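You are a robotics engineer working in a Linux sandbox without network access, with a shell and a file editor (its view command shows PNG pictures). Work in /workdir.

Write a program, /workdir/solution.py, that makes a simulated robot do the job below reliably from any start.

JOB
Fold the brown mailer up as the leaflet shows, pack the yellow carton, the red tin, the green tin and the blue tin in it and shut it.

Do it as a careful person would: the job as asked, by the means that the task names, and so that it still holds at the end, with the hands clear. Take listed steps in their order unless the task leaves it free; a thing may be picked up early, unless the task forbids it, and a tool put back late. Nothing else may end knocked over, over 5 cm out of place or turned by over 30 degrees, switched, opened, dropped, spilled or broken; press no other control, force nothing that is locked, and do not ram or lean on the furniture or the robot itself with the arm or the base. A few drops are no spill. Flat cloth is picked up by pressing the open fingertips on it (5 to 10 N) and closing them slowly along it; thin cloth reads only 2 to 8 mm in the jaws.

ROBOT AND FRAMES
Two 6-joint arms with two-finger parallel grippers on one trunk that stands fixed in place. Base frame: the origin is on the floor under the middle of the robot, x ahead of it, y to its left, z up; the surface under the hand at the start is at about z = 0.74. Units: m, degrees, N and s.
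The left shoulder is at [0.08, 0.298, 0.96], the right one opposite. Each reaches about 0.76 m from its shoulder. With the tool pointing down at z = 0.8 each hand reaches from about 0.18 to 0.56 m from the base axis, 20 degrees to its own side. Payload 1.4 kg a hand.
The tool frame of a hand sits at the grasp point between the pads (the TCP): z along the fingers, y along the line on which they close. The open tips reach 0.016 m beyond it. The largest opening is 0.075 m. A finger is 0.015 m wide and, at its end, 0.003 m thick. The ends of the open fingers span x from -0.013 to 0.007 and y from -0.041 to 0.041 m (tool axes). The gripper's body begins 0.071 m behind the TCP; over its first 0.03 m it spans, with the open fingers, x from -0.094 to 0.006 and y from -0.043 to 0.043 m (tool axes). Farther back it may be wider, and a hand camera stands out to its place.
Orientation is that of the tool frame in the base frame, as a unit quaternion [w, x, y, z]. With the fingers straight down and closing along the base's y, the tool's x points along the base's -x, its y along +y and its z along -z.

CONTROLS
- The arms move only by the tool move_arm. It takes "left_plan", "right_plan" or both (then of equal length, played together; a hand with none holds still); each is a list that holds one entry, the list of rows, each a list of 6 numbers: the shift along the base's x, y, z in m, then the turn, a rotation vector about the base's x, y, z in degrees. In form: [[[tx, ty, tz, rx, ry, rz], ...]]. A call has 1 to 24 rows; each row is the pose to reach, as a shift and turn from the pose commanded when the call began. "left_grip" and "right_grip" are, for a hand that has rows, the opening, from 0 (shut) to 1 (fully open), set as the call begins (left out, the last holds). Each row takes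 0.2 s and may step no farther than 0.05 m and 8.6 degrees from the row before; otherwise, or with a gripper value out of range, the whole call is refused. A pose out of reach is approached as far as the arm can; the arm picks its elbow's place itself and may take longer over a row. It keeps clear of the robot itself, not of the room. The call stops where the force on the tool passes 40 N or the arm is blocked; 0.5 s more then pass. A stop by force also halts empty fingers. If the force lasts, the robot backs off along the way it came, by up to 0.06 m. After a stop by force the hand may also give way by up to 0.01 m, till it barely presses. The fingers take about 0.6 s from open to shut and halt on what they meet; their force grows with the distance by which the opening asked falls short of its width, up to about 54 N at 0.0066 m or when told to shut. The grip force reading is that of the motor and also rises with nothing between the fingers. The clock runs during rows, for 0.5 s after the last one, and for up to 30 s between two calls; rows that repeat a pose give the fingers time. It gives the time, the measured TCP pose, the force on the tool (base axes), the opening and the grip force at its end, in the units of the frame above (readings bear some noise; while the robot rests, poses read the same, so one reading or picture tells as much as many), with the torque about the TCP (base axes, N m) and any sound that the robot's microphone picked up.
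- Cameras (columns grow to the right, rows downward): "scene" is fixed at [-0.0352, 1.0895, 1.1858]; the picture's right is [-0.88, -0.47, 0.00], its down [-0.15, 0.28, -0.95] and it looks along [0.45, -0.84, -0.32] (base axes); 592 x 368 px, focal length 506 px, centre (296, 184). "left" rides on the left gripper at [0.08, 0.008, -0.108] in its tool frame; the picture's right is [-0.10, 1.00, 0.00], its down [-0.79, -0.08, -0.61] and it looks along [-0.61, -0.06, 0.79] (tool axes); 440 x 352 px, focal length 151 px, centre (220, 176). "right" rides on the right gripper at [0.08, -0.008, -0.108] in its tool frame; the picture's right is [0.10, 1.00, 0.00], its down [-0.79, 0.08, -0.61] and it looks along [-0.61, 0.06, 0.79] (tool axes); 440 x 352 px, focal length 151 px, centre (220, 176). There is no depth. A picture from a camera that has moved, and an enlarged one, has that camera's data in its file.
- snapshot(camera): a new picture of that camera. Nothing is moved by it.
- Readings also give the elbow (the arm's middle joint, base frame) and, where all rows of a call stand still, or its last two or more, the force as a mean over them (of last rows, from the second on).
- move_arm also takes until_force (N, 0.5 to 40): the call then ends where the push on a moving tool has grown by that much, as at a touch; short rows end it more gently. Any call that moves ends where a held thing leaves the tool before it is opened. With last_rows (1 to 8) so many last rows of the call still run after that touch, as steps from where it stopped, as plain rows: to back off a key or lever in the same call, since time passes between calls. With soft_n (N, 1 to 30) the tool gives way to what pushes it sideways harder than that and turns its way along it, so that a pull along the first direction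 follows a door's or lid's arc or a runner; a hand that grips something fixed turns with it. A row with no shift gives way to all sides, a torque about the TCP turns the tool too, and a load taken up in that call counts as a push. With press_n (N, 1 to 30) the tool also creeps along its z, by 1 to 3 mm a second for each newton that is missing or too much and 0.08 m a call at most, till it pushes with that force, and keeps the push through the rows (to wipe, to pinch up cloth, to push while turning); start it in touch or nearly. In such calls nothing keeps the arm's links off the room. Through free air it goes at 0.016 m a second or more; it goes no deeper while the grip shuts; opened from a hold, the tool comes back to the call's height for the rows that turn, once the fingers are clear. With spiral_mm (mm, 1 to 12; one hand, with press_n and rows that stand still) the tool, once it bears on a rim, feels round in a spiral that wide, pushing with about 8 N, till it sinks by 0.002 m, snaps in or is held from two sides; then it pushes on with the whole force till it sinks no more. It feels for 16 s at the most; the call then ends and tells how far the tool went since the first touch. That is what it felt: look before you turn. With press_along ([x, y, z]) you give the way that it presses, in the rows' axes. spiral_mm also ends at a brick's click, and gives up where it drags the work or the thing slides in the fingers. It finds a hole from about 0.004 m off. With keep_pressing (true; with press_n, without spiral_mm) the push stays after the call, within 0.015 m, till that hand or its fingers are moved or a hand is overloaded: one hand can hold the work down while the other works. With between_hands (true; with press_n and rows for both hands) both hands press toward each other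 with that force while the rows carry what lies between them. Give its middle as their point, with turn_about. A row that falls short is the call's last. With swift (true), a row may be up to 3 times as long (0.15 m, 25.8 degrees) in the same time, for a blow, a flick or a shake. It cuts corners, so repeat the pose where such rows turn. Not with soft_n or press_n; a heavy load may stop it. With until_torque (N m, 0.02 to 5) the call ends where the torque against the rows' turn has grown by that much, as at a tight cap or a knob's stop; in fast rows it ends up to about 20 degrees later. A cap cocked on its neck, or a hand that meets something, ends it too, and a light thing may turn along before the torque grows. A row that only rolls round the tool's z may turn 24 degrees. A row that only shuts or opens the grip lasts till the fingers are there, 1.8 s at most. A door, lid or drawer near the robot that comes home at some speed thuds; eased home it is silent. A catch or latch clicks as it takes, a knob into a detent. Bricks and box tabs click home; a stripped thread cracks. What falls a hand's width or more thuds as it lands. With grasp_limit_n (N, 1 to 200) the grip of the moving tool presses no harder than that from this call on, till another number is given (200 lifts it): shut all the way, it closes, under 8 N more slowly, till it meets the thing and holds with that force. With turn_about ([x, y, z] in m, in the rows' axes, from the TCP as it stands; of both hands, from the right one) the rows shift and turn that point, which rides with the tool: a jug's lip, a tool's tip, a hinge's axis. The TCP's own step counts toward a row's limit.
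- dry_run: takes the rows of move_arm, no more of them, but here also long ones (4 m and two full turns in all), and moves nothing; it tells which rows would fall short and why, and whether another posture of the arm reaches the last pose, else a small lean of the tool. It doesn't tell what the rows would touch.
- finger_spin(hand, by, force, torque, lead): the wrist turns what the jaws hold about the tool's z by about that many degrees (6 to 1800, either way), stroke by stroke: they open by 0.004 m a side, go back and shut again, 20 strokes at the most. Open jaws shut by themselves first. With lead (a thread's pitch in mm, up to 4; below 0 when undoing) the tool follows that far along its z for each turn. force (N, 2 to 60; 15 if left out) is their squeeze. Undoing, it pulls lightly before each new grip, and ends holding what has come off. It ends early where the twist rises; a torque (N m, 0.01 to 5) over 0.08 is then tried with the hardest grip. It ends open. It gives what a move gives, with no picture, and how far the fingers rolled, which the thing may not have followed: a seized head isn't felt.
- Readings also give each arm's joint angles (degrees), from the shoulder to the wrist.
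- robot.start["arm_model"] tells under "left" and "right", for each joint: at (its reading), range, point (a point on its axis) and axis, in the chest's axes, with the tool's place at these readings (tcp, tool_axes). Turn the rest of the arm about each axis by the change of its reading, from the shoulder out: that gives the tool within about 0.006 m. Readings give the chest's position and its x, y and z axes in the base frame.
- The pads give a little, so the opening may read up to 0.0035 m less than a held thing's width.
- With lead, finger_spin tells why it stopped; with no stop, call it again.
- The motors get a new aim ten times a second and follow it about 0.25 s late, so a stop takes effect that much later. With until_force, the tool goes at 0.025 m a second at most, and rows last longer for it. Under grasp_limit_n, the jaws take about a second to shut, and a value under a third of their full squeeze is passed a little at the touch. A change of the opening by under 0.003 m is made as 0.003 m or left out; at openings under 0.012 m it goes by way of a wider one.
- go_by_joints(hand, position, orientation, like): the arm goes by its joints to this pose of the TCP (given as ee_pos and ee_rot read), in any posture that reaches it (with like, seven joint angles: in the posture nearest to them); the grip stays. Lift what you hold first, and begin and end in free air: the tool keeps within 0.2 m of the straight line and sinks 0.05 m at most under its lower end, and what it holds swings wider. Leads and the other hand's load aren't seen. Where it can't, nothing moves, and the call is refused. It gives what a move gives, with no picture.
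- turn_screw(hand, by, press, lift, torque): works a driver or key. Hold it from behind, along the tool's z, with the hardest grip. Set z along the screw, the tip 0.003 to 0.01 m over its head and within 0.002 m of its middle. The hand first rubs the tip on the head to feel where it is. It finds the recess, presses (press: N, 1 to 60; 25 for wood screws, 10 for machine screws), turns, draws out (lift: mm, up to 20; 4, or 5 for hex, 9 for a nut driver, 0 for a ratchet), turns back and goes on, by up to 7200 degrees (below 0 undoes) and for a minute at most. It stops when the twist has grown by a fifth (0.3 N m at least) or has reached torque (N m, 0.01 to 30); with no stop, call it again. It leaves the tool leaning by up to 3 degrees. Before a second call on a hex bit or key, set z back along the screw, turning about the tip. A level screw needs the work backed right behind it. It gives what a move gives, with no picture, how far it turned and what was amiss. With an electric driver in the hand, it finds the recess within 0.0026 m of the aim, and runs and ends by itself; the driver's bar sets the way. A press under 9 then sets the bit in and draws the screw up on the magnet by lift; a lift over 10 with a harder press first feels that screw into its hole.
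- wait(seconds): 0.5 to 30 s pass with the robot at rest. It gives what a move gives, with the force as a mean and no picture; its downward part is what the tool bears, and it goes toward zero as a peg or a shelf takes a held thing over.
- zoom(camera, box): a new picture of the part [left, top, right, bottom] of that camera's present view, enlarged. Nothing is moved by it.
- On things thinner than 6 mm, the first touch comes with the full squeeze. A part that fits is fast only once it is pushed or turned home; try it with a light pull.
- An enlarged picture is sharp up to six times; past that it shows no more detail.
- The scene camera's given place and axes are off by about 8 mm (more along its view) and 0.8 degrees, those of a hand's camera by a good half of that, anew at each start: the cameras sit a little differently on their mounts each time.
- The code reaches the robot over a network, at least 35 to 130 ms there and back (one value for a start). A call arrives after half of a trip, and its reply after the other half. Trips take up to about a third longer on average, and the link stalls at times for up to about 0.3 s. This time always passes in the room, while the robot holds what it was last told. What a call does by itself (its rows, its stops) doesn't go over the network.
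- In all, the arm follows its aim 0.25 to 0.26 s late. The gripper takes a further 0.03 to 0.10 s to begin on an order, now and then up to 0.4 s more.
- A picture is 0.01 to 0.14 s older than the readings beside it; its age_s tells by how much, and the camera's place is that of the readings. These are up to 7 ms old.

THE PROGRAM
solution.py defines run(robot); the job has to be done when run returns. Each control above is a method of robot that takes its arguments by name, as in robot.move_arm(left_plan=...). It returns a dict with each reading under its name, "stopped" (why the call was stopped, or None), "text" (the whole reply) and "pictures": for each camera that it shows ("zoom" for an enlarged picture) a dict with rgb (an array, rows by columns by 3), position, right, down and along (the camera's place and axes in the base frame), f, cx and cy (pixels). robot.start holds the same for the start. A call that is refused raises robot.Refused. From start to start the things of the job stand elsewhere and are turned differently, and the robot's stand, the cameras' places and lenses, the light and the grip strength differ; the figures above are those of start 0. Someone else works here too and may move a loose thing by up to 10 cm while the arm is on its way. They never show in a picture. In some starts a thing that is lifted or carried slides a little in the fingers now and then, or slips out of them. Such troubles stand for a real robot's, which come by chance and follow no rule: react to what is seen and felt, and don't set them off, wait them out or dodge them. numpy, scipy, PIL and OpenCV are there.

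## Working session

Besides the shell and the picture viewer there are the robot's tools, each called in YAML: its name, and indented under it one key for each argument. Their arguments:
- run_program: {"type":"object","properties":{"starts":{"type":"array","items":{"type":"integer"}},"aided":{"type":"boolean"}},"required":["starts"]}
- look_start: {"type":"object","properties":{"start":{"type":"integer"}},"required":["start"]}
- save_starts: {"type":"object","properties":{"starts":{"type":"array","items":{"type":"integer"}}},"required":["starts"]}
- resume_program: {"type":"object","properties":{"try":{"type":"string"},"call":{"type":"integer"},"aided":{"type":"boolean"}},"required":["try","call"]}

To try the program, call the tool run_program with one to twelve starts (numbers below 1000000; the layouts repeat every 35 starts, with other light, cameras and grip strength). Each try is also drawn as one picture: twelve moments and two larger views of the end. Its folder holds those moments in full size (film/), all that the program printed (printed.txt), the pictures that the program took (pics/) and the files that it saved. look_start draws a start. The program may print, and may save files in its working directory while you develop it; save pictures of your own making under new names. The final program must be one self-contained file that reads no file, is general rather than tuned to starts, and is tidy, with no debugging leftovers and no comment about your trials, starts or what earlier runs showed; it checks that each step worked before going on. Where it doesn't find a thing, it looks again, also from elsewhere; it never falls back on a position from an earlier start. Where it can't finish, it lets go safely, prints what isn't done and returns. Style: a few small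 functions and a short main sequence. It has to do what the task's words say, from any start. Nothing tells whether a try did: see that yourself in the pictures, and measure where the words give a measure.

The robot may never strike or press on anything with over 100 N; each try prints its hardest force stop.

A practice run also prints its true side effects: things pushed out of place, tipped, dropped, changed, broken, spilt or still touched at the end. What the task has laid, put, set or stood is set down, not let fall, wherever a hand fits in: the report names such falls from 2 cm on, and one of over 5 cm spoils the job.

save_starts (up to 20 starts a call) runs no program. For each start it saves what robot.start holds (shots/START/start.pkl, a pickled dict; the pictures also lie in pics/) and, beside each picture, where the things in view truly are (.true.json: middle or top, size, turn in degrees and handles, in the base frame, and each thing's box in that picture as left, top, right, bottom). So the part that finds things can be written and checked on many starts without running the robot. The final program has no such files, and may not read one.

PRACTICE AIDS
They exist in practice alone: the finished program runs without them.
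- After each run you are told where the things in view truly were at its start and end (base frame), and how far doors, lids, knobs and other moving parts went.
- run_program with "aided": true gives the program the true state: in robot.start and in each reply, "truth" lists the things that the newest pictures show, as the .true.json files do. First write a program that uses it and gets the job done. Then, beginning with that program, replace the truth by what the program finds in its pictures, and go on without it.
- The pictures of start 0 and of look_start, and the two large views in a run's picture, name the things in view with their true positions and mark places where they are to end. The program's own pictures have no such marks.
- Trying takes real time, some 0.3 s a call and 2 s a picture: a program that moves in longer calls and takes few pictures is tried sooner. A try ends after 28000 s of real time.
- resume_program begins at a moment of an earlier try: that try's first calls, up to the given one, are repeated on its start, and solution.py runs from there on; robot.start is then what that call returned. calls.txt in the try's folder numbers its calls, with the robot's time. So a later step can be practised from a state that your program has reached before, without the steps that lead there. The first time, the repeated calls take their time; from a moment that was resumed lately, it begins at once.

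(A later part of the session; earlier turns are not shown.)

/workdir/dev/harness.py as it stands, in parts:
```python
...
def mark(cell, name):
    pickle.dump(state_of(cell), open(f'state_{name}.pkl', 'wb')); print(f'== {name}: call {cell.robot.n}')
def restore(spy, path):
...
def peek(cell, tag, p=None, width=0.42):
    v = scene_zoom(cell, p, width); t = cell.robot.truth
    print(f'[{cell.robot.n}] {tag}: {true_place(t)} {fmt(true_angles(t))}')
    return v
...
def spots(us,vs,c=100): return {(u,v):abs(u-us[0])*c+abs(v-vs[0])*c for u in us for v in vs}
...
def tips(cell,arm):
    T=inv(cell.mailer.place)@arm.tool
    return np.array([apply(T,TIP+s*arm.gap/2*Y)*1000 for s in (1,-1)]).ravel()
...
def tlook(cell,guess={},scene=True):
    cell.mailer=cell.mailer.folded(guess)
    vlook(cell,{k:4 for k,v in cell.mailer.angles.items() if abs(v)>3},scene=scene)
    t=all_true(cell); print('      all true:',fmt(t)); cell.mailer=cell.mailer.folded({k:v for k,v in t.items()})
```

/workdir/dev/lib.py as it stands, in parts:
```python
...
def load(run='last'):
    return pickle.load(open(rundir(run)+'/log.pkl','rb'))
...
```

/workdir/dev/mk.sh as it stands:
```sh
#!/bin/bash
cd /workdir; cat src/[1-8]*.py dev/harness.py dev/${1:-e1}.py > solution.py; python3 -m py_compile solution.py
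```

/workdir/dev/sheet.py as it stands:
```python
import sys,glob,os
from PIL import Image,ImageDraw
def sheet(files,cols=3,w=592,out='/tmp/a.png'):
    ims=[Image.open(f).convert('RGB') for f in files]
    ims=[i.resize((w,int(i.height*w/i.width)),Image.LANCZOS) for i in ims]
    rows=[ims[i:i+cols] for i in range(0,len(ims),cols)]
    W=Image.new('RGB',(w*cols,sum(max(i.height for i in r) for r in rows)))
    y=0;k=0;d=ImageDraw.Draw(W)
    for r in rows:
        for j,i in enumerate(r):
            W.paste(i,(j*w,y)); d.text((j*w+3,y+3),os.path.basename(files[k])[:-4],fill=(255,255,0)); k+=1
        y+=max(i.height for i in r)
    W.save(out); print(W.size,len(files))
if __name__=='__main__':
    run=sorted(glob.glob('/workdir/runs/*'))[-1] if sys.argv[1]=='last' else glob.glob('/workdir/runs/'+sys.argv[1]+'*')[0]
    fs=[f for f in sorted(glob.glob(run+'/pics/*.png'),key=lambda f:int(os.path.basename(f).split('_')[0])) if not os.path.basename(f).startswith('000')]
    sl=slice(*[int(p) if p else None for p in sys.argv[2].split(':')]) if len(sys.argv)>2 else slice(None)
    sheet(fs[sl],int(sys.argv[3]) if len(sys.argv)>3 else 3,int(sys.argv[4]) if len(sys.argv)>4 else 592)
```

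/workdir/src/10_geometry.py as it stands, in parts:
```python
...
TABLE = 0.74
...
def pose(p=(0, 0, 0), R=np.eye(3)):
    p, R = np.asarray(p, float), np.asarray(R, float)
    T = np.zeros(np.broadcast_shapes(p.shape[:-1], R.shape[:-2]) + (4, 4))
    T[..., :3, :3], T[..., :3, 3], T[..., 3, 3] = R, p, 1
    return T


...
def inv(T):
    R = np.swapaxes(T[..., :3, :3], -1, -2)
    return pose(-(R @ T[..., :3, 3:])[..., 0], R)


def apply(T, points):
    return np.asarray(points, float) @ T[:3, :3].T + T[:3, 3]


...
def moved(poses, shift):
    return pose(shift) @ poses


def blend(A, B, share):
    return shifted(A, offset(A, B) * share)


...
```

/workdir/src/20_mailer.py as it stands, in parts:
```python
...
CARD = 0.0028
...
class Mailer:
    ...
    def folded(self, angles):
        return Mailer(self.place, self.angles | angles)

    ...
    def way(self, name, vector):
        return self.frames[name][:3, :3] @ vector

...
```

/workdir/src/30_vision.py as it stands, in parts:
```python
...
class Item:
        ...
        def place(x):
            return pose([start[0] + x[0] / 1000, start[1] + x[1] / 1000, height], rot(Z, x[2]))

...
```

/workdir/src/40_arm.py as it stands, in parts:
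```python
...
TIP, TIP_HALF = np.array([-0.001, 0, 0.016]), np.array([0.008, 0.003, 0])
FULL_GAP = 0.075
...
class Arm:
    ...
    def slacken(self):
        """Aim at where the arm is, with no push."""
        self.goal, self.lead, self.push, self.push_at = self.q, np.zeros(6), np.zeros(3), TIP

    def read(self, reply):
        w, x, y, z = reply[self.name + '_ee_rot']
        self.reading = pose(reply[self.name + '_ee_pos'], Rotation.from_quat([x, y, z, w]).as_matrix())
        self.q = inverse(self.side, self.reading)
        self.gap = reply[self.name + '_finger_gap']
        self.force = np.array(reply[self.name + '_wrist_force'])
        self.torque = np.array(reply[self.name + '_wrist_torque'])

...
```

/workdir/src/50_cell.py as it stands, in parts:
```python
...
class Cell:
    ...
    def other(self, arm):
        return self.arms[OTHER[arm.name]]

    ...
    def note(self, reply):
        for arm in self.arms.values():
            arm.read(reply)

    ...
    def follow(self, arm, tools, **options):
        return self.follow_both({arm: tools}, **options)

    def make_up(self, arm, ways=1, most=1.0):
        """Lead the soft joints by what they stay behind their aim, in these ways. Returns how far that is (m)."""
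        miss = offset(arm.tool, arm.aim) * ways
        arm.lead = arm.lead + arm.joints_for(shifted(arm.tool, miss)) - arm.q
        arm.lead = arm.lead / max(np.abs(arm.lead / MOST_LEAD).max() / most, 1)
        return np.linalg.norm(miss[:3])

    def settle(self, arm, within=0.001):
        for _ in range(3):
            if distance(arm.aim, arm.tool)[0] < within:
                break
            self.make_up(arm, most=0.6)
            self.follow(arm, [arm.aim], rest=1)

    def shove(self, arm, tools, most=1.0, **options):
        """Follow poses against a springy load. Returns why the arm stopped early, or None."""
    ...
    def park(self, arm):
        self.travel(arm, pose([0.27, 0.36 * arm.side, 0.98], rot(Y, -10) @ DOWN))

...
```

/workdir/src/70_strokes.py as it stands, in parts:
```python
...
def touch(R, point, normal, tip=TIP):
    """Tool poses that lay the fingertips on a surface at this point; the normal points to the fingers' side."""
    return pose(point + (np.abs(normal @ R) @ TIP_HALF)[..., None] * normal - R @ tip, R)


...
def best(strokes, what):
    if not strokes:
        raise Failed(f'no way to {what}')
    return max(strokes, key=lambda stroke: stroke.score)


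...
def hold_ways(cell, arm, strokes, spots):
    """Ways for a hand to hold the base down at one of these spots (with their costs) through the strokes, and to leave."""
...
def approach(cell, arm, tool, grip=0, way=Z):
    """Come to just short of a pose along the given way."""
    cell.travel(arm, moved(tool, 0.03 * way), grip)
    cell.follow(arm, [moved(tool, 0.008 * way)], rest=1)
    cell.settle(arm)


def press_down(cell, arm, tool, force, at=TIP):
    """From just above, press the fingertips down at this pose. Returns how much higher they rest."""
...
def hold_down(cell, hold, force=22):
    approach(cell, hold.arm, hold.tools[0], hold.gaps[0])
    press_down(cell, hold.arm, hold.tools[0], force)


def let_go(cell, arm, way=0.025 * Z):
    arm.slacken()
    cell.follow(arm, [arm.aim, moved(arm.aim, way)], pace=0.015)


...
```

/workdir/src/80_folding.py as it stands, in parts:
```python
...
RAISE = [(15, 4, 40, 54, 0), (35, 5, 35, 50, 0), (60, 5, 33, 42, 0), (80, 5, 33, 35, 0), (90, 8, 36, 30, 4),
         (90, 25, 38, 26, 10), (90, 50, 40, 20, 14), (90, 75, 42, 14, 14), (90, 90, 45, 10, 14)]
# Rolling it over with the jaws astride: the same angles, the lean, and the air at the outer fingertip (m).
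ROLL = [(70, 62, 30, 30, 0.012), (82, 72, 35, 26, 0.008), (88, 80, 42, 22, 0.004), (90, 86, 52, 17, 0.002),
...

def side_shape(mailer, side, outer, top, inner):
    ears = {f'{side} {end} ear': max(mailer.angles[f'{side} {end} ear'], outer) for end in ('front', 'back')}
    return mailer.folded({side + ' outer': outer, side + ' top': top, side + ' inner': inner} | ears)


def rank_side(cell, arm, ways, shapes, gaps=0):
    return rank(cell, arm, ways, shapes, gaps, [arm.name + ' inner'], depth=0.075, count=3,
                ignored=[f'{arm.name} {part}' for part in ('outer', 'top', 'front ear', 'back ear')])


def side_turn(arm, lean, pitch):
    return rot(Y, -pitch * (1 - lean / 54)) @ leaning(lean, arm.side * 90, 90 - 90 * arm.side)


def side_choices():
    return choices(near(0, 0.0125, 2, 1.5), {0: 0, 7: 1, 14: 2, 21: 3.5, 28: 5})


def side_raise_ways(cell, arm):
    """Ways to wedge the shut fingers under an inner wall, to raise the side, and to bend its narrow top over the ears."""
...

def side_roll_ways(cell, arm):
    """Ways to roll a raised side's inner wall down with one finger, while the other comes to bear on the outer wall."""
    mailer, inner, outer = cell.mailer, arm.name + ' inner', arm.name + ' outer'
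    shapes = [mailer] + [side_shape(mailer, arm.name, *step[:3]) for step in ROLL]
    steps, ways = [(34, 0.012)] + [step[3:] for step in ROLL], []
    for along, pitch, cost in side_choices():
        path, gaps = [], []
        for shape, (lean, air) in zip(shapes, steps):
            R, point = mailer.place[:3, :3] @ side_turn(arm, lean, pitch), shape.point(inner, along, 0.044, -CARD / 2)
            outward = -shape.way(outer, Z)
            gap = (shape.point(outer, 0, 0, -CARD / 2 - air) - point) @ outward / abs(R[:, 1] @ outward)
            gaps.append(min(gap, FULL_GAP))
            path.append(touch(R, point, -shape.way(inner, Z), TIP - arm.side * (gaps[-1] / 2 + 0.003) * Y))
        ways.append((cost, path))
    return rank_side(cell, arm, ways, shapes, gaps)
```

```bash
cd /workdir && cat > dev/t.py <<'E'
exec(open('/workdir/dev/lib.py').read())
L=load('063')
for e in L:
    if e['n'] in (635,637,639): print(e['n'],e['r']['text'][:1800],'\n', [k for k in e['r']])
E
python3 dev/t.py; grep -rhi "click\|sound" runs/*/printed.txt | head; python3 dev/sheet.py 063 -2: 1 900
```

```text
635 t: 1032.0
left_ee_pos: [0.3687, 0.0367, 0.7654]
left_ee_rot: [0.123, -0.006, 0.992, -0.001]
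left_wrist_force: [4.9, -1.7, 2.9]
left_mean force: [-0.98, 2.33, 2.52]
left_wrist_torque: [-0.16, 0.13, 0.09]
left_finger_gap: 0.0198
left_gripper_force: 9.7
left_joint angles: [40.2, 40.4, 0.0, 100.2, 28.5, 99.1, 40.0]
left_elbow: [0.2061, 0.177, 1.161]
right_ee_pos: [0.3856, -0.0884, 0.7594]
right_ee_rot: [0.286, -0.472, 0.82, 0.153]
right_wrist_force: [-2.4, -0.8, 22.3]
right_mean force: [-1.61, -1.41, 23.89]
right_wrist_torque: [-0.03, 0.06, -0.05]
right_finger_gap: 0.0446
right_gripper_force: 0.1
right_joint angles: [28.3, 29.3, 0.0, 131.4, -14.6, 72.3, -26.2]
right_elbow: [0.1909, -0.229, 1.1901]
left joints allow a turn about the tool's z of: [50.0, -80.0]
chest position: [-0.0003, 0.0001, 0.9598]
chest axes: [[1.0, 0.0, 0.0004], [0.0, 1.0, -0.0001], [-0.0004, 0.0001, 1.0]] 
 ['stopped', 'text', 't', 'left_ee_pos', 'left_ee_rot', 'left_wrist_force', 'left_mean force', 'left_wrist_torque', 'left_finger_gap', 'left_gripper_force', 'left_joint angles', 'left_elbow', 'right_ee_pos', 'right_ee_rot', 'right_wrist_force', 'right_mean force', 'right_wrist_torque', 'right_finger_gap', 'right_gripper_force', 'right_joint angles', 'right_elbow', "left joints allow a turn about the tool's z of", 'chest position', 'chest axes', 'truth', 'pictures']
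637 t: 1033.9
left_ee_pos: [0.3694, 0.0429, 0.7642]
left_ee_rot: [0.123, -0.008, 0.992, 0.0]
left_wrist_force: [-2.8, 3.8, 2.6]
left_mean force: [-1.89, 1.62, 1.86]
left_wrist_torque: [-0.13, -0.25, 0.14]
left_finger_gap: 0.0086
left_gripper_force: 31.2
left_joint angles: [39.5, 40.0, 0.0, 101.2, 27.9, 99.0, 39.5]
left_elbow: [0.2062, 0.1788, 1.162]
right_ee_pos: [0.3856, -0.0883, 0.7594]
right_ee_rot: [0.286, -0.472, 0.82, 0.153]
right_wrist_force: [-1.2, -1.2, 23.8]
right_mean force: [-2.09, -1.97, 23.93]
right_wrist_torque: [-0.06, 0.05, -0.06]
right_finger_gap: 0.0446
right_gripper_force: 0.1
right_joint angles: [28.3, 29.3, 0.0, 131.4, -14.6, 72.2, -26.2]
right_elbow: [0.1909, -0.229, 1.1901]
left joints allow a turn about the tool's z of: [160.0, -80.0]
chest position: [-0.0003, 0.0001, 0.9598]
chest axes: [[1.0, 0.0, 0.0004], [0.0, 1.0, -0.0001], [-0.0004, 0.0001, 1.0]] 
 ['stopped', 'text', 't', 'left_ee_pos', 'left_ee_rot', 'left_wrist_force', 'left_mean force', 'left_wrist_torque', 'left_finger_gap', 'left_gripper_force', 'left_joint angles', 'left_elbow', 'right_ee_pos', 'right_ee_rot', 'right_wrist_force', 'right_mean force', 'right_wrist_torque', 'right_finger_gap', 'right_gripper_force', 'right_joint angles', 'right_elbow', "left joints allow a turn about the tool's z of", 'chest position', 'chest axes', 'truth', 'pictures']
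639 t: 1035.2
left_ee_pos: [0.3705, 0.0436, 0.7648]
left_ee_rot: [0.056, -0.011, 0.998, 0.007]
left_wrist_force: [-6.6, 4.2, 2.0]
left_wrist_torque: [-0.18, -0.4, 0.24]
left_finger_gap: 0.0088
left_gripper_force: 31.7
left_joint angles: [37.5, 45.0, 0.0, 92.0, 38.5, 94.5, 38.6]
left_elbow: [0.2239, 0.1741, 1.147]
right_ee_pos: [0.3857, -0.0883, 0.7594]
right_ee_rot: [0.286, -0.472, 0.82, 0.153]
right_wrist_force: [-2.4, -1.5, 23.7]
right_wrist_torque: [-0.03, 0.03, -0.02]
right_finger_gap: 0.0446
right_gripper_force: 0.0
right_joint angles: [28.3, 29.3, 0.0, 131.4, -14.7, 72.2, -26.2]
right_elbow: [0.1909, -0.229, 1.1901]
left joints allow a turn about the tool's z of: [70.0, -80.0]
chest position: [-0.0004, 0.0001, 0.9598]
chest axes: [[1.0, 0.0, 0.0004], [0.0, 1.0, -0.0001], [-0.0004, 0.0001, 1.0]] 
 ['stopped', 'text', 't', 'left_ee_pos', 'left_ee_rot', 'left_wrist_force', 'left_wrist_torque', 'left_finger_gap', 'left_gripper_force', 'left_joint angles', 'left_elbow', 'right_ee_pos', 'right_ee_rot', 'right_wrist_force', 'right_wrist_torque', 'right_finger_gap', 'right_gripper_force', 'right_joint angles', 'right_elbow', "left joints allow a turn about the tool's z of", 'chest position', 'chest axes', 'truth', 'pictures']
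(900, 1118) 2
```

View /workdir/runs/063_start14/film.png

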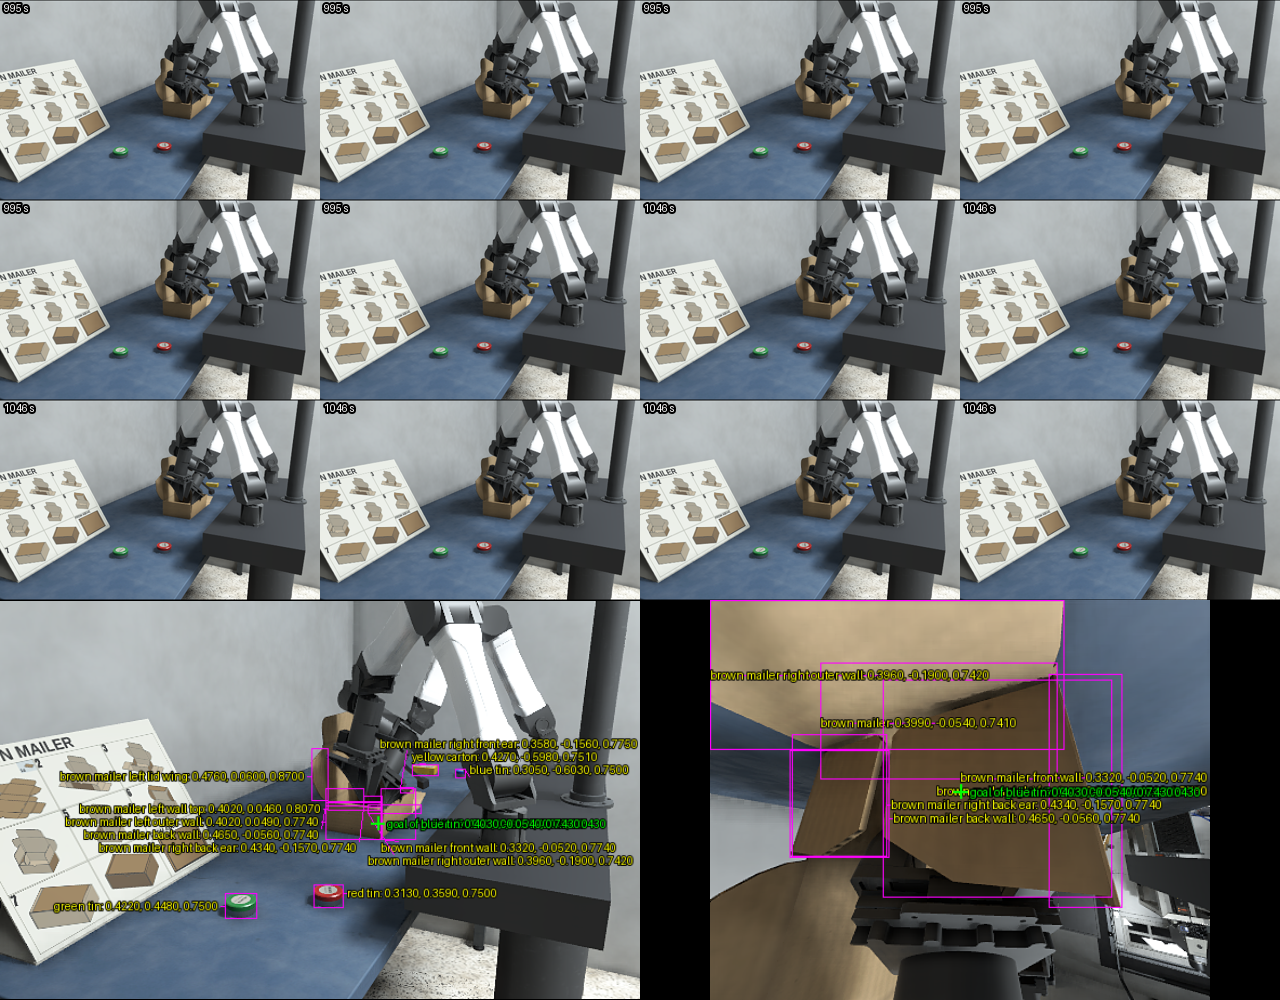

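```bash
cd /workdir && cat > dev/e14.py <<'E'
def experiment(spy):
    cell = restore(spy,'/workdir/runs/063_start14/state_wiggled.pkl')
    arm=cell.arms['left']; name='left inner'; h=cell.other(arm)
    p=apply(cell.mailer.place,[0,0.11,0.05])
    def st(tag): print('  ',tips(cell,arm),arm.force,cell.other(arm).force,f'{arm.gap*1000:.1f}'); peek(cell,tag,p,0.25)
    t=arm.tool
    cell.follow(arm,[t],grip=0.03,rest=3,grasp_limit_n=200); st('eased')
    cell.follow(arm,[moved(t,0.075*Z)],rest=1); st('up')
    t=moved(t,(TABLE+0.069-apply(t,TIP)[2])*Z+cell.mailer.way('base',-0.003*Y))
    cell.follow(arm,[moved(t,0.008*Z)],grip=0,rest=3); cell.settle(arm); st('over')
    for f in (8,15,22,30):
        arm.push=-f*Z; cell.follow(arm,[moved(t,-0.002*Z)],pace=0.004,rest=2); st(str(f))
    cell.robot.wait(seconds=5)
    let_go(cell,arm); st('off')
    cell.robot.wait(seconds=10); st('later')
    mark(cell,'left')
E
dev/mk.sh e14
```

```text
(no output)
```

resume_program:
  try: "063_start14"
  call: 648
  aided: true

```text
start 14: the program ran to its end; ended at 1074 s after 22 calls; force stops 0; side effects: mailer is still touched; mailer front is still touched; picture: runs/064_start14/film.png
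truly, at the start (base frame, m): brown mailer middle [0.372, 0.043, 0.741], turned -92.0 degrees; yellow carton middle [0.529, -0.175, 0.751], turned -54.0 degrees; brown mailer inside top [0.376, 0.043, 0.743], turned -92.0 degrees; red tin middle [0.313, 0.359, 0.75], turned 120.0 degrees; green tin middle [0.526, 0.245, 0.75], turned -123.0 degrees; blue tin middle [0.27, -0.25, 0.75], turned -76.0 degrees; brown mailer right front ear middle [0.272, -0.082, 0.741], turned to -0.0 degrees (shut 90.0, open 0.0); brown mailer right outer wall middle [0.367, -0.093, 0.741], turned to 0.0 degrees (shut 90.0, open 0.0); brown mailer front wall middle [0.276, 0.047, 0.741], turned to 0.0 degrees (shut 90.0, open 0.0); brown mailer right wall top middle [0.365, -0.129, 0.741], turned to 0.0 degrees (shut 90.0, open 0.0); brown mailer right inner wall middle [0.364, -0.164, 0.741], turned to 0.0 degrees (shut 90.0, open 0.0); brown mailer left front ear middle [0.282, 0.175, 0.741], turned to -0.0 degrees (shut 90.0, open 0.0); brown mailer left outer wall middle [0.378, 0.179, 0.741], turned to 0.0 degrees (shut 90.0, open 0.0); brown mailer left wall top middle [0.379, 0.215, 0.741], turned to 0.0 degrees (shut 90.0, open 0.0); brown mailer right back ear middle [0.462, -0.089, 0.741], turned to 0.0 degrees (shut 90.0, open 0.0); brown mailer left inner wall middle [0.381, 0.25, 0.741], turned to 0.0 degrees (shut 90.0, open 0.0)
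truly, at the end (base frame, m): brown mailer middle [0.4, -0.054, 0.741], turned -92.0 degrees; yellow carton middle [0.427, -0.598, 0.751], turned 0.0 degrees; brown mailer inside top [0.404, -0.054, 0.743], turned -92.0 degrees; red tin middle [0.313, 0.359, 0.75], turned 120.0 degrees; green tin middle [0.422, 0.448, 0.75], turned 90.0 degrees; blue tin middle [0.305, -0.603, 0.75], turned 32.0 degrees; brown mailer left wall top middle [0.402, 0.046, 0.807], turned to 90.1 degrees (shut 90.0, open 0.0); brown mailer left front ear middle [0.364, 0.047, 0.775], turned to 89.5 degrees (shut 90.0, open 0.0); brown mailer right front ear middle [0.358, -0.156, 0.775], turned to 83.3 degrees (shut 90.0, open 0.0); brown mailer front wall middle [0.333, -0.052, 0.774], turned to 84.6 degrees (shut 90.0, open 0.0); brown mailer right back ear middle [0.433, -0.157, 0.774], turned to 85.8 degrees (shut 90.0, open 0.0); brown mailer left inner wall middle [0.402, 0.042, 0.774], turned to 89.3 degrees (shut 90.0, open 0.0); brown mailer left outer wall middle [0.402, 0.05, 0.774], turned to 89.6 degrees (shut 90.0, open 0.0); brown mailer back wall middle [0.465, -0.056, 0.774], turned to 88.0 degrees (shut 90.0, open 0.0); brown mailer right outer wall middle [0.396, -0.19, 0.742], turned to 0.1 degrees (shut 90.0, open 0.0); brown mailer left lid wing middle [0.473, 0.06, 0.87], turned to 0.0 degrees (shut 90.0, open 0.0)
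truly, parts that move: brown mailer right front ear turns from 90 (shut) to 0 (open) degrees: -0 at the start, -0 to 83.4 on the way, 83.3 at the end; brown mailer right outer wall turns from 90 (shut) to 0 (open) degrees: 0 at the start, 0 to 0.2 on the way, 0.1 at the end; brown mailer front wall turns from 90 (shut) to 0 (open) degrees: 0 at the start, 0 to 84.6 on the way, 84.6 at the end; brown mailer right wall top turns from 90 (shut) to 0 (open) degrees: 0 at the start, 0 to 0 on the way, 0 at the end; brown mailer right inner wall turns from 90 (shut) to 0 (open) degrees: 0 at the start, 0 to 0 on the way, 0 at the end; brown mailer left front ear turns from 90 (shut) to 0 (open) degrees: -0 at the start, -0 to 90 on the way, 89.5 at the end; brown mailer left outer wall turns from 90 (shut) to 0 (open) degrees: 0 at the start, 0 to 90.4 on the way, 89.6 at the end; brown mailer left wall top turns from 90 (shut) to 0 (open) degrees: 0 at the start, 0 to 90.2 on the way, 90.1 at the end
   [-24.4 115.5   9.  -24.2  85.6   8.2] [-3.2  3.4  1. ] [-2.2 -2.  23.7] 29.9
[650] eased: [399. -54.  -2. 741.   0.] LFE=90 LO=90 LI=101 LT=78 RFE=83 front=84 RBE=86 back=86
   [-26.6 116.8  81.8 -26.3  86.9  80.8] [ 0.8  0.6 -2.8] [-2.7 -1.8 22.2] 29.9
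[652] up: [399. -54.  -2. 741.   0.] LT=78 LFE=90 LI=101 LO=90 RFE=83 front=84 RBE=86 back=86
   [-24.9  97.7  76.1 -24.9  97.7  76.1] [ 1.2 -0.3 -1.1] [-1.9 -2.1 22.5] 0.0
[657] over: [399. -54.  -2. 741.   0.] LT=78 LFE=90 LI=101 LO=90 RFE=83 front=84 RBE=86 back=86
   SOUND 658 heard: click, click
   [-28.5  99.9  68.4 -28.5  99.9  68.4] [-1.6 -0.2 11. ] [-1.4 -1.1 23.1] 0.0
[659] 8: [399. -54.  -2. 741.   0.] LT=81 LFE=90 LI=98 LO=90 RFE=83 front=84 RBE=86 back=88
   [-29.   99.3  67.3 -29.   99.3  67.3] [ 1.1  0.1 17.8] [-1.2 -2.2 22.8] 0.0
[661] 15: [399. -54.  -2. 741.   0.] LT=86 LFE=90 LI=94 LO=90 RFE=83 front=84 RBE=86 back=88
   [-29.2  99.9  65.9 -29.2  99.9  65.9] [-1.2  1.  24.1] [-0.9 -0.6 22. ] 0.0
[663] 22: [399. -54.  -2. 741.   0.] LT=88 LFE=90 LI=91 LO=90 RFE=83 front=84 RBE=86 back=88
   [-31.2 101.9  63.4 -31.2 101.9  63.4] [-1.5  1.7 25.7] [-0.2 -1.2 22.5] 0.0
[665] 30: [399. -54.  -2. 741.   0.] LT=89 LFE=90 LI=90 LO=90 RFE=83 front=84 RBE=86 back=88
   [-32.4 101.3  86.5 -32.4 101.3  86.5] [ 0.6  0.5 -2.6] [-0.7 -0.9 23.7] 0.0
[668] off: [399. -54.  -2. 741.   0.] LT=90 LFE=90 RFE=83 front=85 RBE=86 LI=89 LO=90 back=88
   [-32.4 101.3  86.5 -32.4 101.3  86.5] [ 0.6  0.5 -2.6] [-0.7 -0.9 23.7] 0.0
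[670] later: [400. -54.  -2. 741.   0.] LT=90 LFE=90 RFE=83 front=85 RBE=86 LI=89 LO=90 back=88
== left: call 670
```

```bash
cd /workdir && python3 - <<'E'
s=open('src/80_folding.py').read()
a=s.index('# Rolling it over with the jaws astride'); b=s.index('def side_shape')
s=s[:a]+'''# Rolling it over with the jaws astride: the same angles, the lean, and how far from its crease the inner wall is touched.
ROLL = [(72, 54, 25, 34, 0.044), (90, 56, 26, 30, 0.044), (90, 70, 33, 26, 0.044), (90, 80, 42, 22, 0.045),
        (90, 85, 52, 17, 0.048), (90, 87, 63, 10, 0.053), (90, 87, 74, 2, 0.058)]


'''+s[b:]
a=s.index('def side_roll_ways')
s=s[:a]+'''def side_roll_ways(cell, arm):
    """Ways to roll a raised side's inner wall down with one finger while the other bears on the outer wall, and to squeeze."""
    mailer, inner, outer = cell.mailer, arm.name + ' inner', arm.name + ' outer'
    shapes = [mailer] + [side_shape(mailer, arm.name, *step[:3]) for step in ROLL] + [side_shape(mailer, arm.name, 90, 90, 90)]
    ways = []
    for along, pitch, cost in side_choices():
        path, gaps = [], []
        for shape, (*_, lean, radius), air in zip(shapes, [ROLL[0], *ROLL, (0, 0.058)], [0.006] + [0] * len(shapes)):
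            R = mailer.place[:3, :3] @ side_turn(arm, lean, pitch)
            point, outward = shape.point(inner, along, radius, -CARD / 2 - air), -shape.way(outer, Z)
            gap = (shape.point(outer, 0, 0, -CARD / 2 - air) - point) @ outward / abs(R[:, 1] @ outward)
            gaps.append(min(gap, FULL_GAP))
            path.append(pose(point - R @ (TIP - arm.side * gaps[-1] / 2 * Y), R))
        ways.append((cost, path))
    return rank_side(cell, arm, ways, shapes, gaps)


def ridge_ways(cell, arm):
    """Ways to press on the inner edge of a rolled side's top."""
    shape = side_shape(cell.mailer, arm.name, 90, 90, 90)
    ways = [(cost, [shape.place @ touch(side_turn(arm, 0, pitch), np.array([along, arm.side * 0.098, 0.068]), Z)])
            for along, pitch, cost in side_choices()]
    return rank_side(cell, arm, ways, [shape])


def raise_side(cell, stroke):
    arm, tools = stroke.arm, stroke.tools
    approach(cell, arm, tools[0])
    cell.shove(arm, tools[1:3], 0.5, pace=0.006)
    for tool, shape, (*_, force) in zip(tools[3:], stroke.shapes[3:], RAISE):
        arm.push = force * shape.way(arm.name + ' inner', Z)
        cell.shove(arm, [tool], 0.6, rest=1)
        note(cell, arm, 'raise')
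    cell.robot.wait(seconds=5)
    arm.slacken()
    out = cell.mailer.way('base', arm.side * Y)
    cell.follow(arm, [moved(arm.aim, rise * Z + way * out) for rise, way in ((0, 0), (0.012, 0.01), (0.02, 0.04), (0.04, 0.06))])


def roll_side(cell, stroke):
    arm, tools = stroke.arm, stroke.tools
    approach(cell, arm, tools[0], stroke.gaps[0], -tools[0][:3, 2])
    for tool, gap in zip(tools[1:-1], stroke.gaps[1:]):
        if cell.follow(arm, [tool], grip=gap, grasp_limit_n=15):
            cell.follow(arm, [tool])
        cell.make_up(arm, most=0.4)
        note(cell, arm, 'roll')
    cell.follow(arm, [blend(tools[-2], tools[-1], 0.5)], grip=0, rest=4, grasp_limit_n=15)
    note(cell, arm, '15')
    cell.follow(arm, tools[-1:], grip=0, rest=5, grasp_limit_n=35)
    note(cell, arm, '35')
    shut, held = arm.gap < 0.0115, arm.tool
    arm.slacken()
    cell.follow(arm, [held], grip=0.03, rest=3, grasp_limit_n=200)
    cell.follow(arm, [pose(0.075 * Z) @ held], pace=0.012)
    return shut
'''
open('src/80_folding.py','w').write(s)
s=open('dev/harness.py').read()
s+='''def note(cell,arm,tag):
    print('  ',tips(cell,arm),arm.force,cell.other(arm).force,f'{arm.gap*1000:.1f}'); peek(cell,tag,apply(cell.mailer.place,[0,arm.side*0.08,0.05]),0.3)
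def show(cell,s,h): print(f'{s.score:.1f} {h.score:.1f}',s.tools[0][:3,2],s.tools[-1][:3,2],h.tools[0][:3,2],apply(inv(cell.mailer.place),apply(h.tools[0],TIP))*1000,h.gaps[0])
'''
open('dev/harness.py','w').write(s)
E
cat > dev/e14.py <<'E'
def experiment(spy):
    cell = restore(spy,'/workdir/runs/064_start14/state_left.pkl')
    arm=cell.arms['right']; other=cell.arms['left']
    let_go(cell,arm,-0.09*arm.tool[:3,2]); let_go(cell,other,0.04*Z)
    cell.mailer=cell.mailer.folded({'left outer':90,'left top':90,'left inner':90})
    cell.park(arm); tlook(cell)
    s=best(side_raise_ways(cell,arm),'raise'); real=cell.mailer
    cell.mailer=side_shape(real,'right',52,52,24); r=best(side_roll_ways(cell,arm),'roll'); cell.mailer=real
    h=best(hold_ways(cell,other,[s,r],spots((0,-0.02,0.02),(-0.03*arm.side,-0.06*arm.side))),'hold'); show(cell,s,h); show(cell,r,h)
    hold_down(cell,h); mark(cell,'held')
    raise_side(cell,s); tlook(cell,{'right outer':52,'right top':52,'right inner':24}); mark(cell,'raised')
    print(roll_side(cell,best(side_roll_ways(cell,arm),'roll')))
    cell.mailer=side_shape(cell.mailer,'right',90,90,90)
    s=best(ridge_ways(cell,arm),'ridge'); approach(cell,arm,s.tools[0]); print(press_down(cell,arm,s.tools[0],24)); note(cell,arm,'pressed')
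    let_go(cell,arm); let_go(cell,other,-0.09*other.tool[:3,2]); tlook(cell)
    mark(cell,'sides')
E
dev/mk.sh e14
```

```text
(no output)
```

resume_program:
  try: "064_start14"
  call: 670
  aided: true

```text
start 14: the program ran to its end; ended at 1188 s after 97 calls; force stops 3, the hardest at 50 N; side effects: mailer right inner is still touched; picture: runs/065_start14/film.png
truly, at the start (base frame, m): brown mailer middle [0.372, 0.043, 0.741], turned -92.0 degrees; yellow carton middle [0.529, -0.175, 0.751], turned -54.0 degrees; brown mailer inside top [0.376, 0.043, 0.743], turned -92.0 degrees; red tin middle [0.313, 0.359, 0.75], turned 120.0 degrees; green tin middle [0.526, 0.245, 0.75], turned -123.0 degrees; blue tin middle [0.27, -0.25, 0.75], turned -76.0 degrees; brown mailer right front ear middle [0.272, -0.082, 0.741], turned to -0.0 degrees (shut 90.0, open 0.0); brown mailer right outer wall middle [0.367, -0.093, 0.741], turned to 0.0 degrees (shut 90.0, open 0.0); brown mailer front wall middle [0.276, 0.047, 0.741], turned to 0.0 degrees (shut 90.0, open 0.0); brown mailer right wall top middle [0.365, -0.129, 0.741], turned to 0.0 degrees (shut 90.0, open 0.0); brown mailer right inner wall middle [0.364, -0.164, 0.741], turned to 0.0 degrees (shut 90.0, open 0.0); brown mailer left front ear middle [0.282, 0.175, 0.741], turned to -0.0 degrees (shut 90.0, open 0.0); brown mailer left outer wall middle [0.378, 0.179, 0.741], turned to 0.0 degrees (shut 90.0, open 0.0); brown mailer left wall top middle [0.379, 0.215, 0.741], turned to 0.0 degrees (shut 90.0, open 0.0); brown mailer right back ear middle [0.462, -0.089, 0.741], turned to 0.0 degrees (shut 90.0, open 0.0); brown mailer left inner wall middle [0.381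, 0.25, 0.741], turned to 0.0 degrees (shut 90.0, open 0.0)
truly, at the end (base frame, m): brown mailer middle [0.388, -0.043, 0.741], turned -88.0 degrees; yellow carton middle [0.427, -0.598, 0.751], turned 0.0 degrees; brown mailer inside top [0.392, -0.043, 0.743], turned -88.0 degrees; red tin middle [0.313, 0.359, 0.75], turned 120.0 degrees; green tin middle [0.422, 0.448, 0.75], turned 90.0 degrees; blue tin middle [0.305, -0.603, 0.75], turned 32.0 degrees; brown mailer left wall top middle [0.385, 0.057, 0.807], turned to 89.6 degrees (shut 90.0, open 0.0); brown mailer left inner wall middle [0.385, 0.053, 0.775], turned to 89.7 degrees (shut 90.0, open 0.0); brown mailer right inner wall middle [0.392, -0.163, 0.817], turned to 31.8 degrees (shut 90.0, open 0.0); brown mailer left outer wall middle [0.385, 0.06, 0.774], turned to 89.6 degrees (shut 90.0, open 0.0); brown mailer right front ear middle [0.355, -0.147, 0.774], turned to 85.4 degrees (shut 90.0, open 0.0); brown mailer right wall top middle [0.393, -0.189, 0.793], turned to 60.1 degrees (shut 90.0, open 0.0); brown mailer right outer wall middle [0.392, -0.168, 0.766], turned to 48.2 degrees (shut 90.0, open 0.0); brown mailer left lid wing middle [0.452, 0.075, 0.87], turned to 0.0 degrees (shut 90.0, open 0.0); brown mailer front wall middle [0.324, -0.045, 0.774], turned to 88.4 degrees (shut 90.0, open 0.0); brown mailer right back ear middle [0.427, -0.144, 0.773], turned to 86.0 degrees (shut 90.0, open 0.0)
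truly, parts that move: brown mailer right front ear turns from 90 (shut) to 0 (open) degrees: -0 at the start, -0 to 90.3 on the way, 85.4 at the end; brown mailer right outer wall turns from 90 (shut) to 0 (open) degrees: 0 at the start, 0 to 90.5 on the way, 48.2 at the end; brown mailer front wall turns from 90 (shut) to 0 (open) degrees: 0 at the start, 0 to 88.4 on the way, 88.4 at the end; brown mailer right wall top turns from 90 (shut) to 0 (open) degrees: 0 at the start, -1 to 99.6 on the way, 60.1 at the end; brown mailer right inner wall turns from 90 (shut) to 0 (open) degrees: 0 at the start, 0 to 57.9 on the way, 31.8 at the end; brown mailer left front ear turns from 90 (shut) to 0 (open) degrees: -0 at the start, -0 to 90 on the way, 89.6 at the end; brown mailer left outer wall turns from 90 (shut) to 0 (open) degrees: 0 at the start, 0 to 90.4 on the way, 89.6 at the end; brown mailer left wall top turns from 90 (shut) to 0 (open) degrees: 0 at the start, 0 to 90.2 on the way, 89.6 at the end
ose is now the measured one
   [-28.8 -33.7  78.7 -27.2 -82.   47.7] [ 0.1 -0.2 25.3] [ 0.3  0.1 20.9] 57.4
[731] roll: [385. -57.  -4. 741.   0.] RI=40 RT=99 RFE=90 LI=90 RO=89 LO=90 back=90 front=88 LFE=90 LT=90
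   [-28.5 -36.4  60.4 -27.2 -78.7  37.2] [-2.5  3.3 26.9] [ 1.6  0.5 20.5] 48.2
[733] roll: [385. -57.  -4. 741.   0.] RI=41 RT=98 RFE=90 RO=89 LI=90 LO=90 back=90 front=88 LFE=90 LT=90
   [-29.5 -35.2  53.6 -30.1 -74.9  33.3] [ 1.4 -9.8 32.9] [-0.1  0.6 21. ] 44.6
[735] roll: [385. -57.  -4. 741.   0.] RI=42 RT=98 RFE=90 RO=89 LI=90 LO=90 back=90 front=88 LFE=90 LT=90
stopped: stopped in row 2 (right hand): the arm was blocked (forearm on something outside); the commanded pose is now the measured one
stopped: stopped in row 6 (right hand): the arm was blocked (forearm on something outside); the commanded pose is now the measured one
   [-13.7 -24.8  57.9 -14.1 -56.7  40.4] [ 2.9 -0.8  1.2] [ 0.   1.8 20.3] 36.4
[740] roll: [389. -47.  -1. 741.   0.] RI=40 RT=94 RFE=89 RO=88 back=90 front=88 LI=90 RBE=90 LO=90 LFE=90
stopped: stopped in row 5 (right hand): the arm was blocked (forearm on something outside); the commanded pose is now the measured one
stopped: stopped in row 4 (right hand): the arm was blocked (forearm on something outside); the commanded pose is now the measured one
   [ -6.8 -28.   57.   -7.4 -52.6  44.7] [-2.7 -2.1  3.1] [ 2.5  0.6 16.6] 27.5
[745] roll: [390. -43.   0. 741.   0.] RI=36 RT=94 RFE=89 RO=88 back=89 front=88 RBE=89 LI=90 LO=90 LFE=90
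   [-10.6 -67.   16.4 -10.6 -67.   16.4] [-0.6  7.9 16.5] [ 2.2  1.  18.2] 0.0
[747] 15: [391. -41.   1. 741.   0.] RI=58 RFE=90 RO=89 RT=99 back=89 front=88 LI=90 LO=90 LFE=90 LT=90
   [-10.2 -67.5  15.1 -10.2 -67.5  15.1] [ 0.2  9.4 20.1] [ 1.4  0.9 18.1] 0.0
[749] 35: [391. -42.   1. 741.   0.] RI=58 RFE=90 RO=89 RT=99 back=89 front=88 LI=90 LO=90 LFE=90 LT=90
True
resync right (np.float64(0.007163263330145953), np.float64(2.3043237074079026))
-0.0007923674125221991
   [-28.7 -98.7  66.1 -28.7 -98.7  66.1] [ 3.2 -0.6 15.2] [ 3.3 -0.3 16.8] 0.0
[762] pressed: [389. -45.   2. 741.   0.] RI=40 RFE=85 back=89 RT=79 front=88 RO=44 LI=90 LO=90 LFE=90 RBE=86
[767] look: seen [383.9 -43.7   1.1] front=86 back=87 LFE=89 LBE=80 LO=90 LT=89 LI=89 RFE=90 RBE=91 RW=-2 RO=104 RT=90 RI=90 agree 482 | true [388. -43.   2. 741.   0.] LT=90 LI=90 RI=32 LO=90 RFE=85 RT=60 RO=48 front=88 RBE=86
      all true: RI=32 RFE=85 back=89 RT=60 front=88 RO=48 LI=90 LO=90 LFE=90 RBE=86 LT=90
== sides: call 767
```

```bash
cd /workdir && head -32 runs/065*/printed.txt
```

```text
[676] look: seen [381.8 -61.8  -3. ] front=88 back=88 LFE=87 LBE=84 LO=90 LT=90 LI=90 RFE=86 RBE=85 RW=-2 RI=16 agree 852 | true [386. -60.  -3. 741.   0.] LT=90 LFE=90 LO=90 LI=89 front=88 back=88 RFE=83
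      all true: LT=90 LFE=90 LO=90 front=88 back=88 RFE=83 RBE=86 LI=89
6.7 0.0 [ 0.   0.8 -0.6] [ 0.2  0.2 -1. ] [ 0.1 -0.6 -0.8] [ 0.  30.   7.5] 0.045
-0.6 0.0 [ 0.1  0.6 -0.8] [ 0.2 -0.  -1. ] [ 0.1 -0.6 -0.8] [ 0.  30.   7.5] 0.045
== held: call 685
stopped: stopped in row 4 (right hand): the force on the tool passed its limit at 40 N (the readings are from after the stop); the commanded pose is now the measured one
   [ -26.9 -185.5   20.6  -26.9 -185.5   20.6] [ 2.1 -3.5 -4.2] [-3.3  2.3 24.7] 0.0
[695] raise: [387. -60.  -3. 741.   0.] RI=40 RT=8 LI=89 LO=90 LFE=90 front=88 RO=4 LT=90 back=88 RFE=83
   [ -24.9 -169.3   49.8  -24.9 -169.3   49.8] [ 3.2 -3.9 -2.4] [-2.6  3.1 26.3] 0.0
[697] raise: [387. -60.  -3. 741.   0.] RI=31 RT=6 LI=89 LO=90 RO=31 LFE=90 front=88 LT=90 back=88 RFE=83
   [ -24.4 -139.8   72.9  -24.4 -139.8   72.9] [ 1.7 -2.4 -2.9] [-2.6  2.7 27.4] 0.0
[699] raise: [387. -60.  -3. 741.   0.] RI=27 RT=5 LI=89 LO=90 RO=60 LFE=90 RFE=86 front=88 LT=90 back=88
   [ -28.4 -111.9   82.9  -28.4 -111.9   82.9] [ 0.  -1.9 -0.6] [-3.   4.2 25.5] 0.0
[701] raise: [387. -60.  -3. 741.   0.] RI=27 RT=5 LI=89 LO=90 RFE=89 RO=80 LFE=90 front=88 LT=90 back=88
   [-27.6 -96.8  82.3 -27.6 -96.8  82.3] [ 3.9 -1.6  1.3] [-2.8  3.6 25.9] 0.0
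[703] raise: [387. -60.  -3. 741.   0.] RI=28 RT=6 LI=89 RFE=90 LO=90 RO=90 LFE=90 front=88 LT=90 back=88
   [-27.4 -92.5  78.8 -27.3 -92.6  78.7] [ 1.2 -3.1  5. ] [-2.4  4.  25.7] 0.2
[705] raise: [387. -60.  -3. 741.   0.] RT=15 RI=44 LI=89 RFE=90 RO=90 LO=90 LFE=90 front=88 LT=90 back=88
   [-27.5 -90.2  73.9 -27.5 -90.2  73.9] [-3.5 -2.6 11.1] [-2.2  3.1 25.5] 0.0
[707] raise: [387. -60.  -3. 741.   0.] RT=36 RI=43 RFE=90 LI=89 RO=90 LO=90 LFE=90 front=88 LT=90 back=88
   [-27.1 -95.1  66.2 -27.1 -95.1  66.2] [-1.3 -0.6 11.7] [-2.6  4.  25.9] 0.0
[709] raise: [387. -60.  -3. 741.   0.] RT=82 RI=37 RFE=89 RO=85 LI=89 LO=90 LFE=90 front=88 LT=90 back=88
   [-28.2 -94.3  64.7 -28.2 -94.3  64.7] [-1.8 -0.3 24.3] [-2.9  2.2 25.1] 0.0
[711] raise: [387. -60.  -3. 741.   0.] RT=83 RI=37 RFE=89 RO=85 LI=89 LO=90 LFE=90 front=88 LT=90 back=88
[716] look: seen [381.1 -56.4  -3.2] front=89 back=87 LFE=87 LBE=79 LO=95 LT=89 LI=89 RFE=83 RBE=86 RW=-2 RO=44 RT=47 RI=26 agree 490 | true [387. -60.  -3. 741.   0.] RI=23 LI=89 LO=90 RT=48 LFE=90 front=88 LT=90 back=88 RFE=85 RO=48
      all true: RT=48 RI=23 RFE=85 RO=48 LI=89 LO=90 LFE=90 front=88 LT=90 back=88
== raised: call 716
   [ -25.   -81.2   96.8  -22.7 -124.7   67.1] [-1.6 -3.9  9.2] [-3.1  2.  24.5] 52.7
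[723] roll: [387. -60.  -3. 741.   0.] RI=23 RT=73 LI=89 RFE=88 LO=90 RO=69 LFE=90 front=88 LT=90 back=88
stopped: stopped in row 4 (right hand): the force on the tool passed its limit at 42 N (the readings are from after the stop); the commanded pose is now the measured one
   [-30.1 -49.1  91.5 -29.3 -97.5  59.9] [ -3.1 -12.1  35. ] [-0.8  2.3 23.2] 57.8
[727] roll: [386. -58.  -3. 741.   0.] RT=100 RI=17 LI=89 RFE=90 LO=90 RO=90 front=88 LFE=90 back=88 LT=90
```

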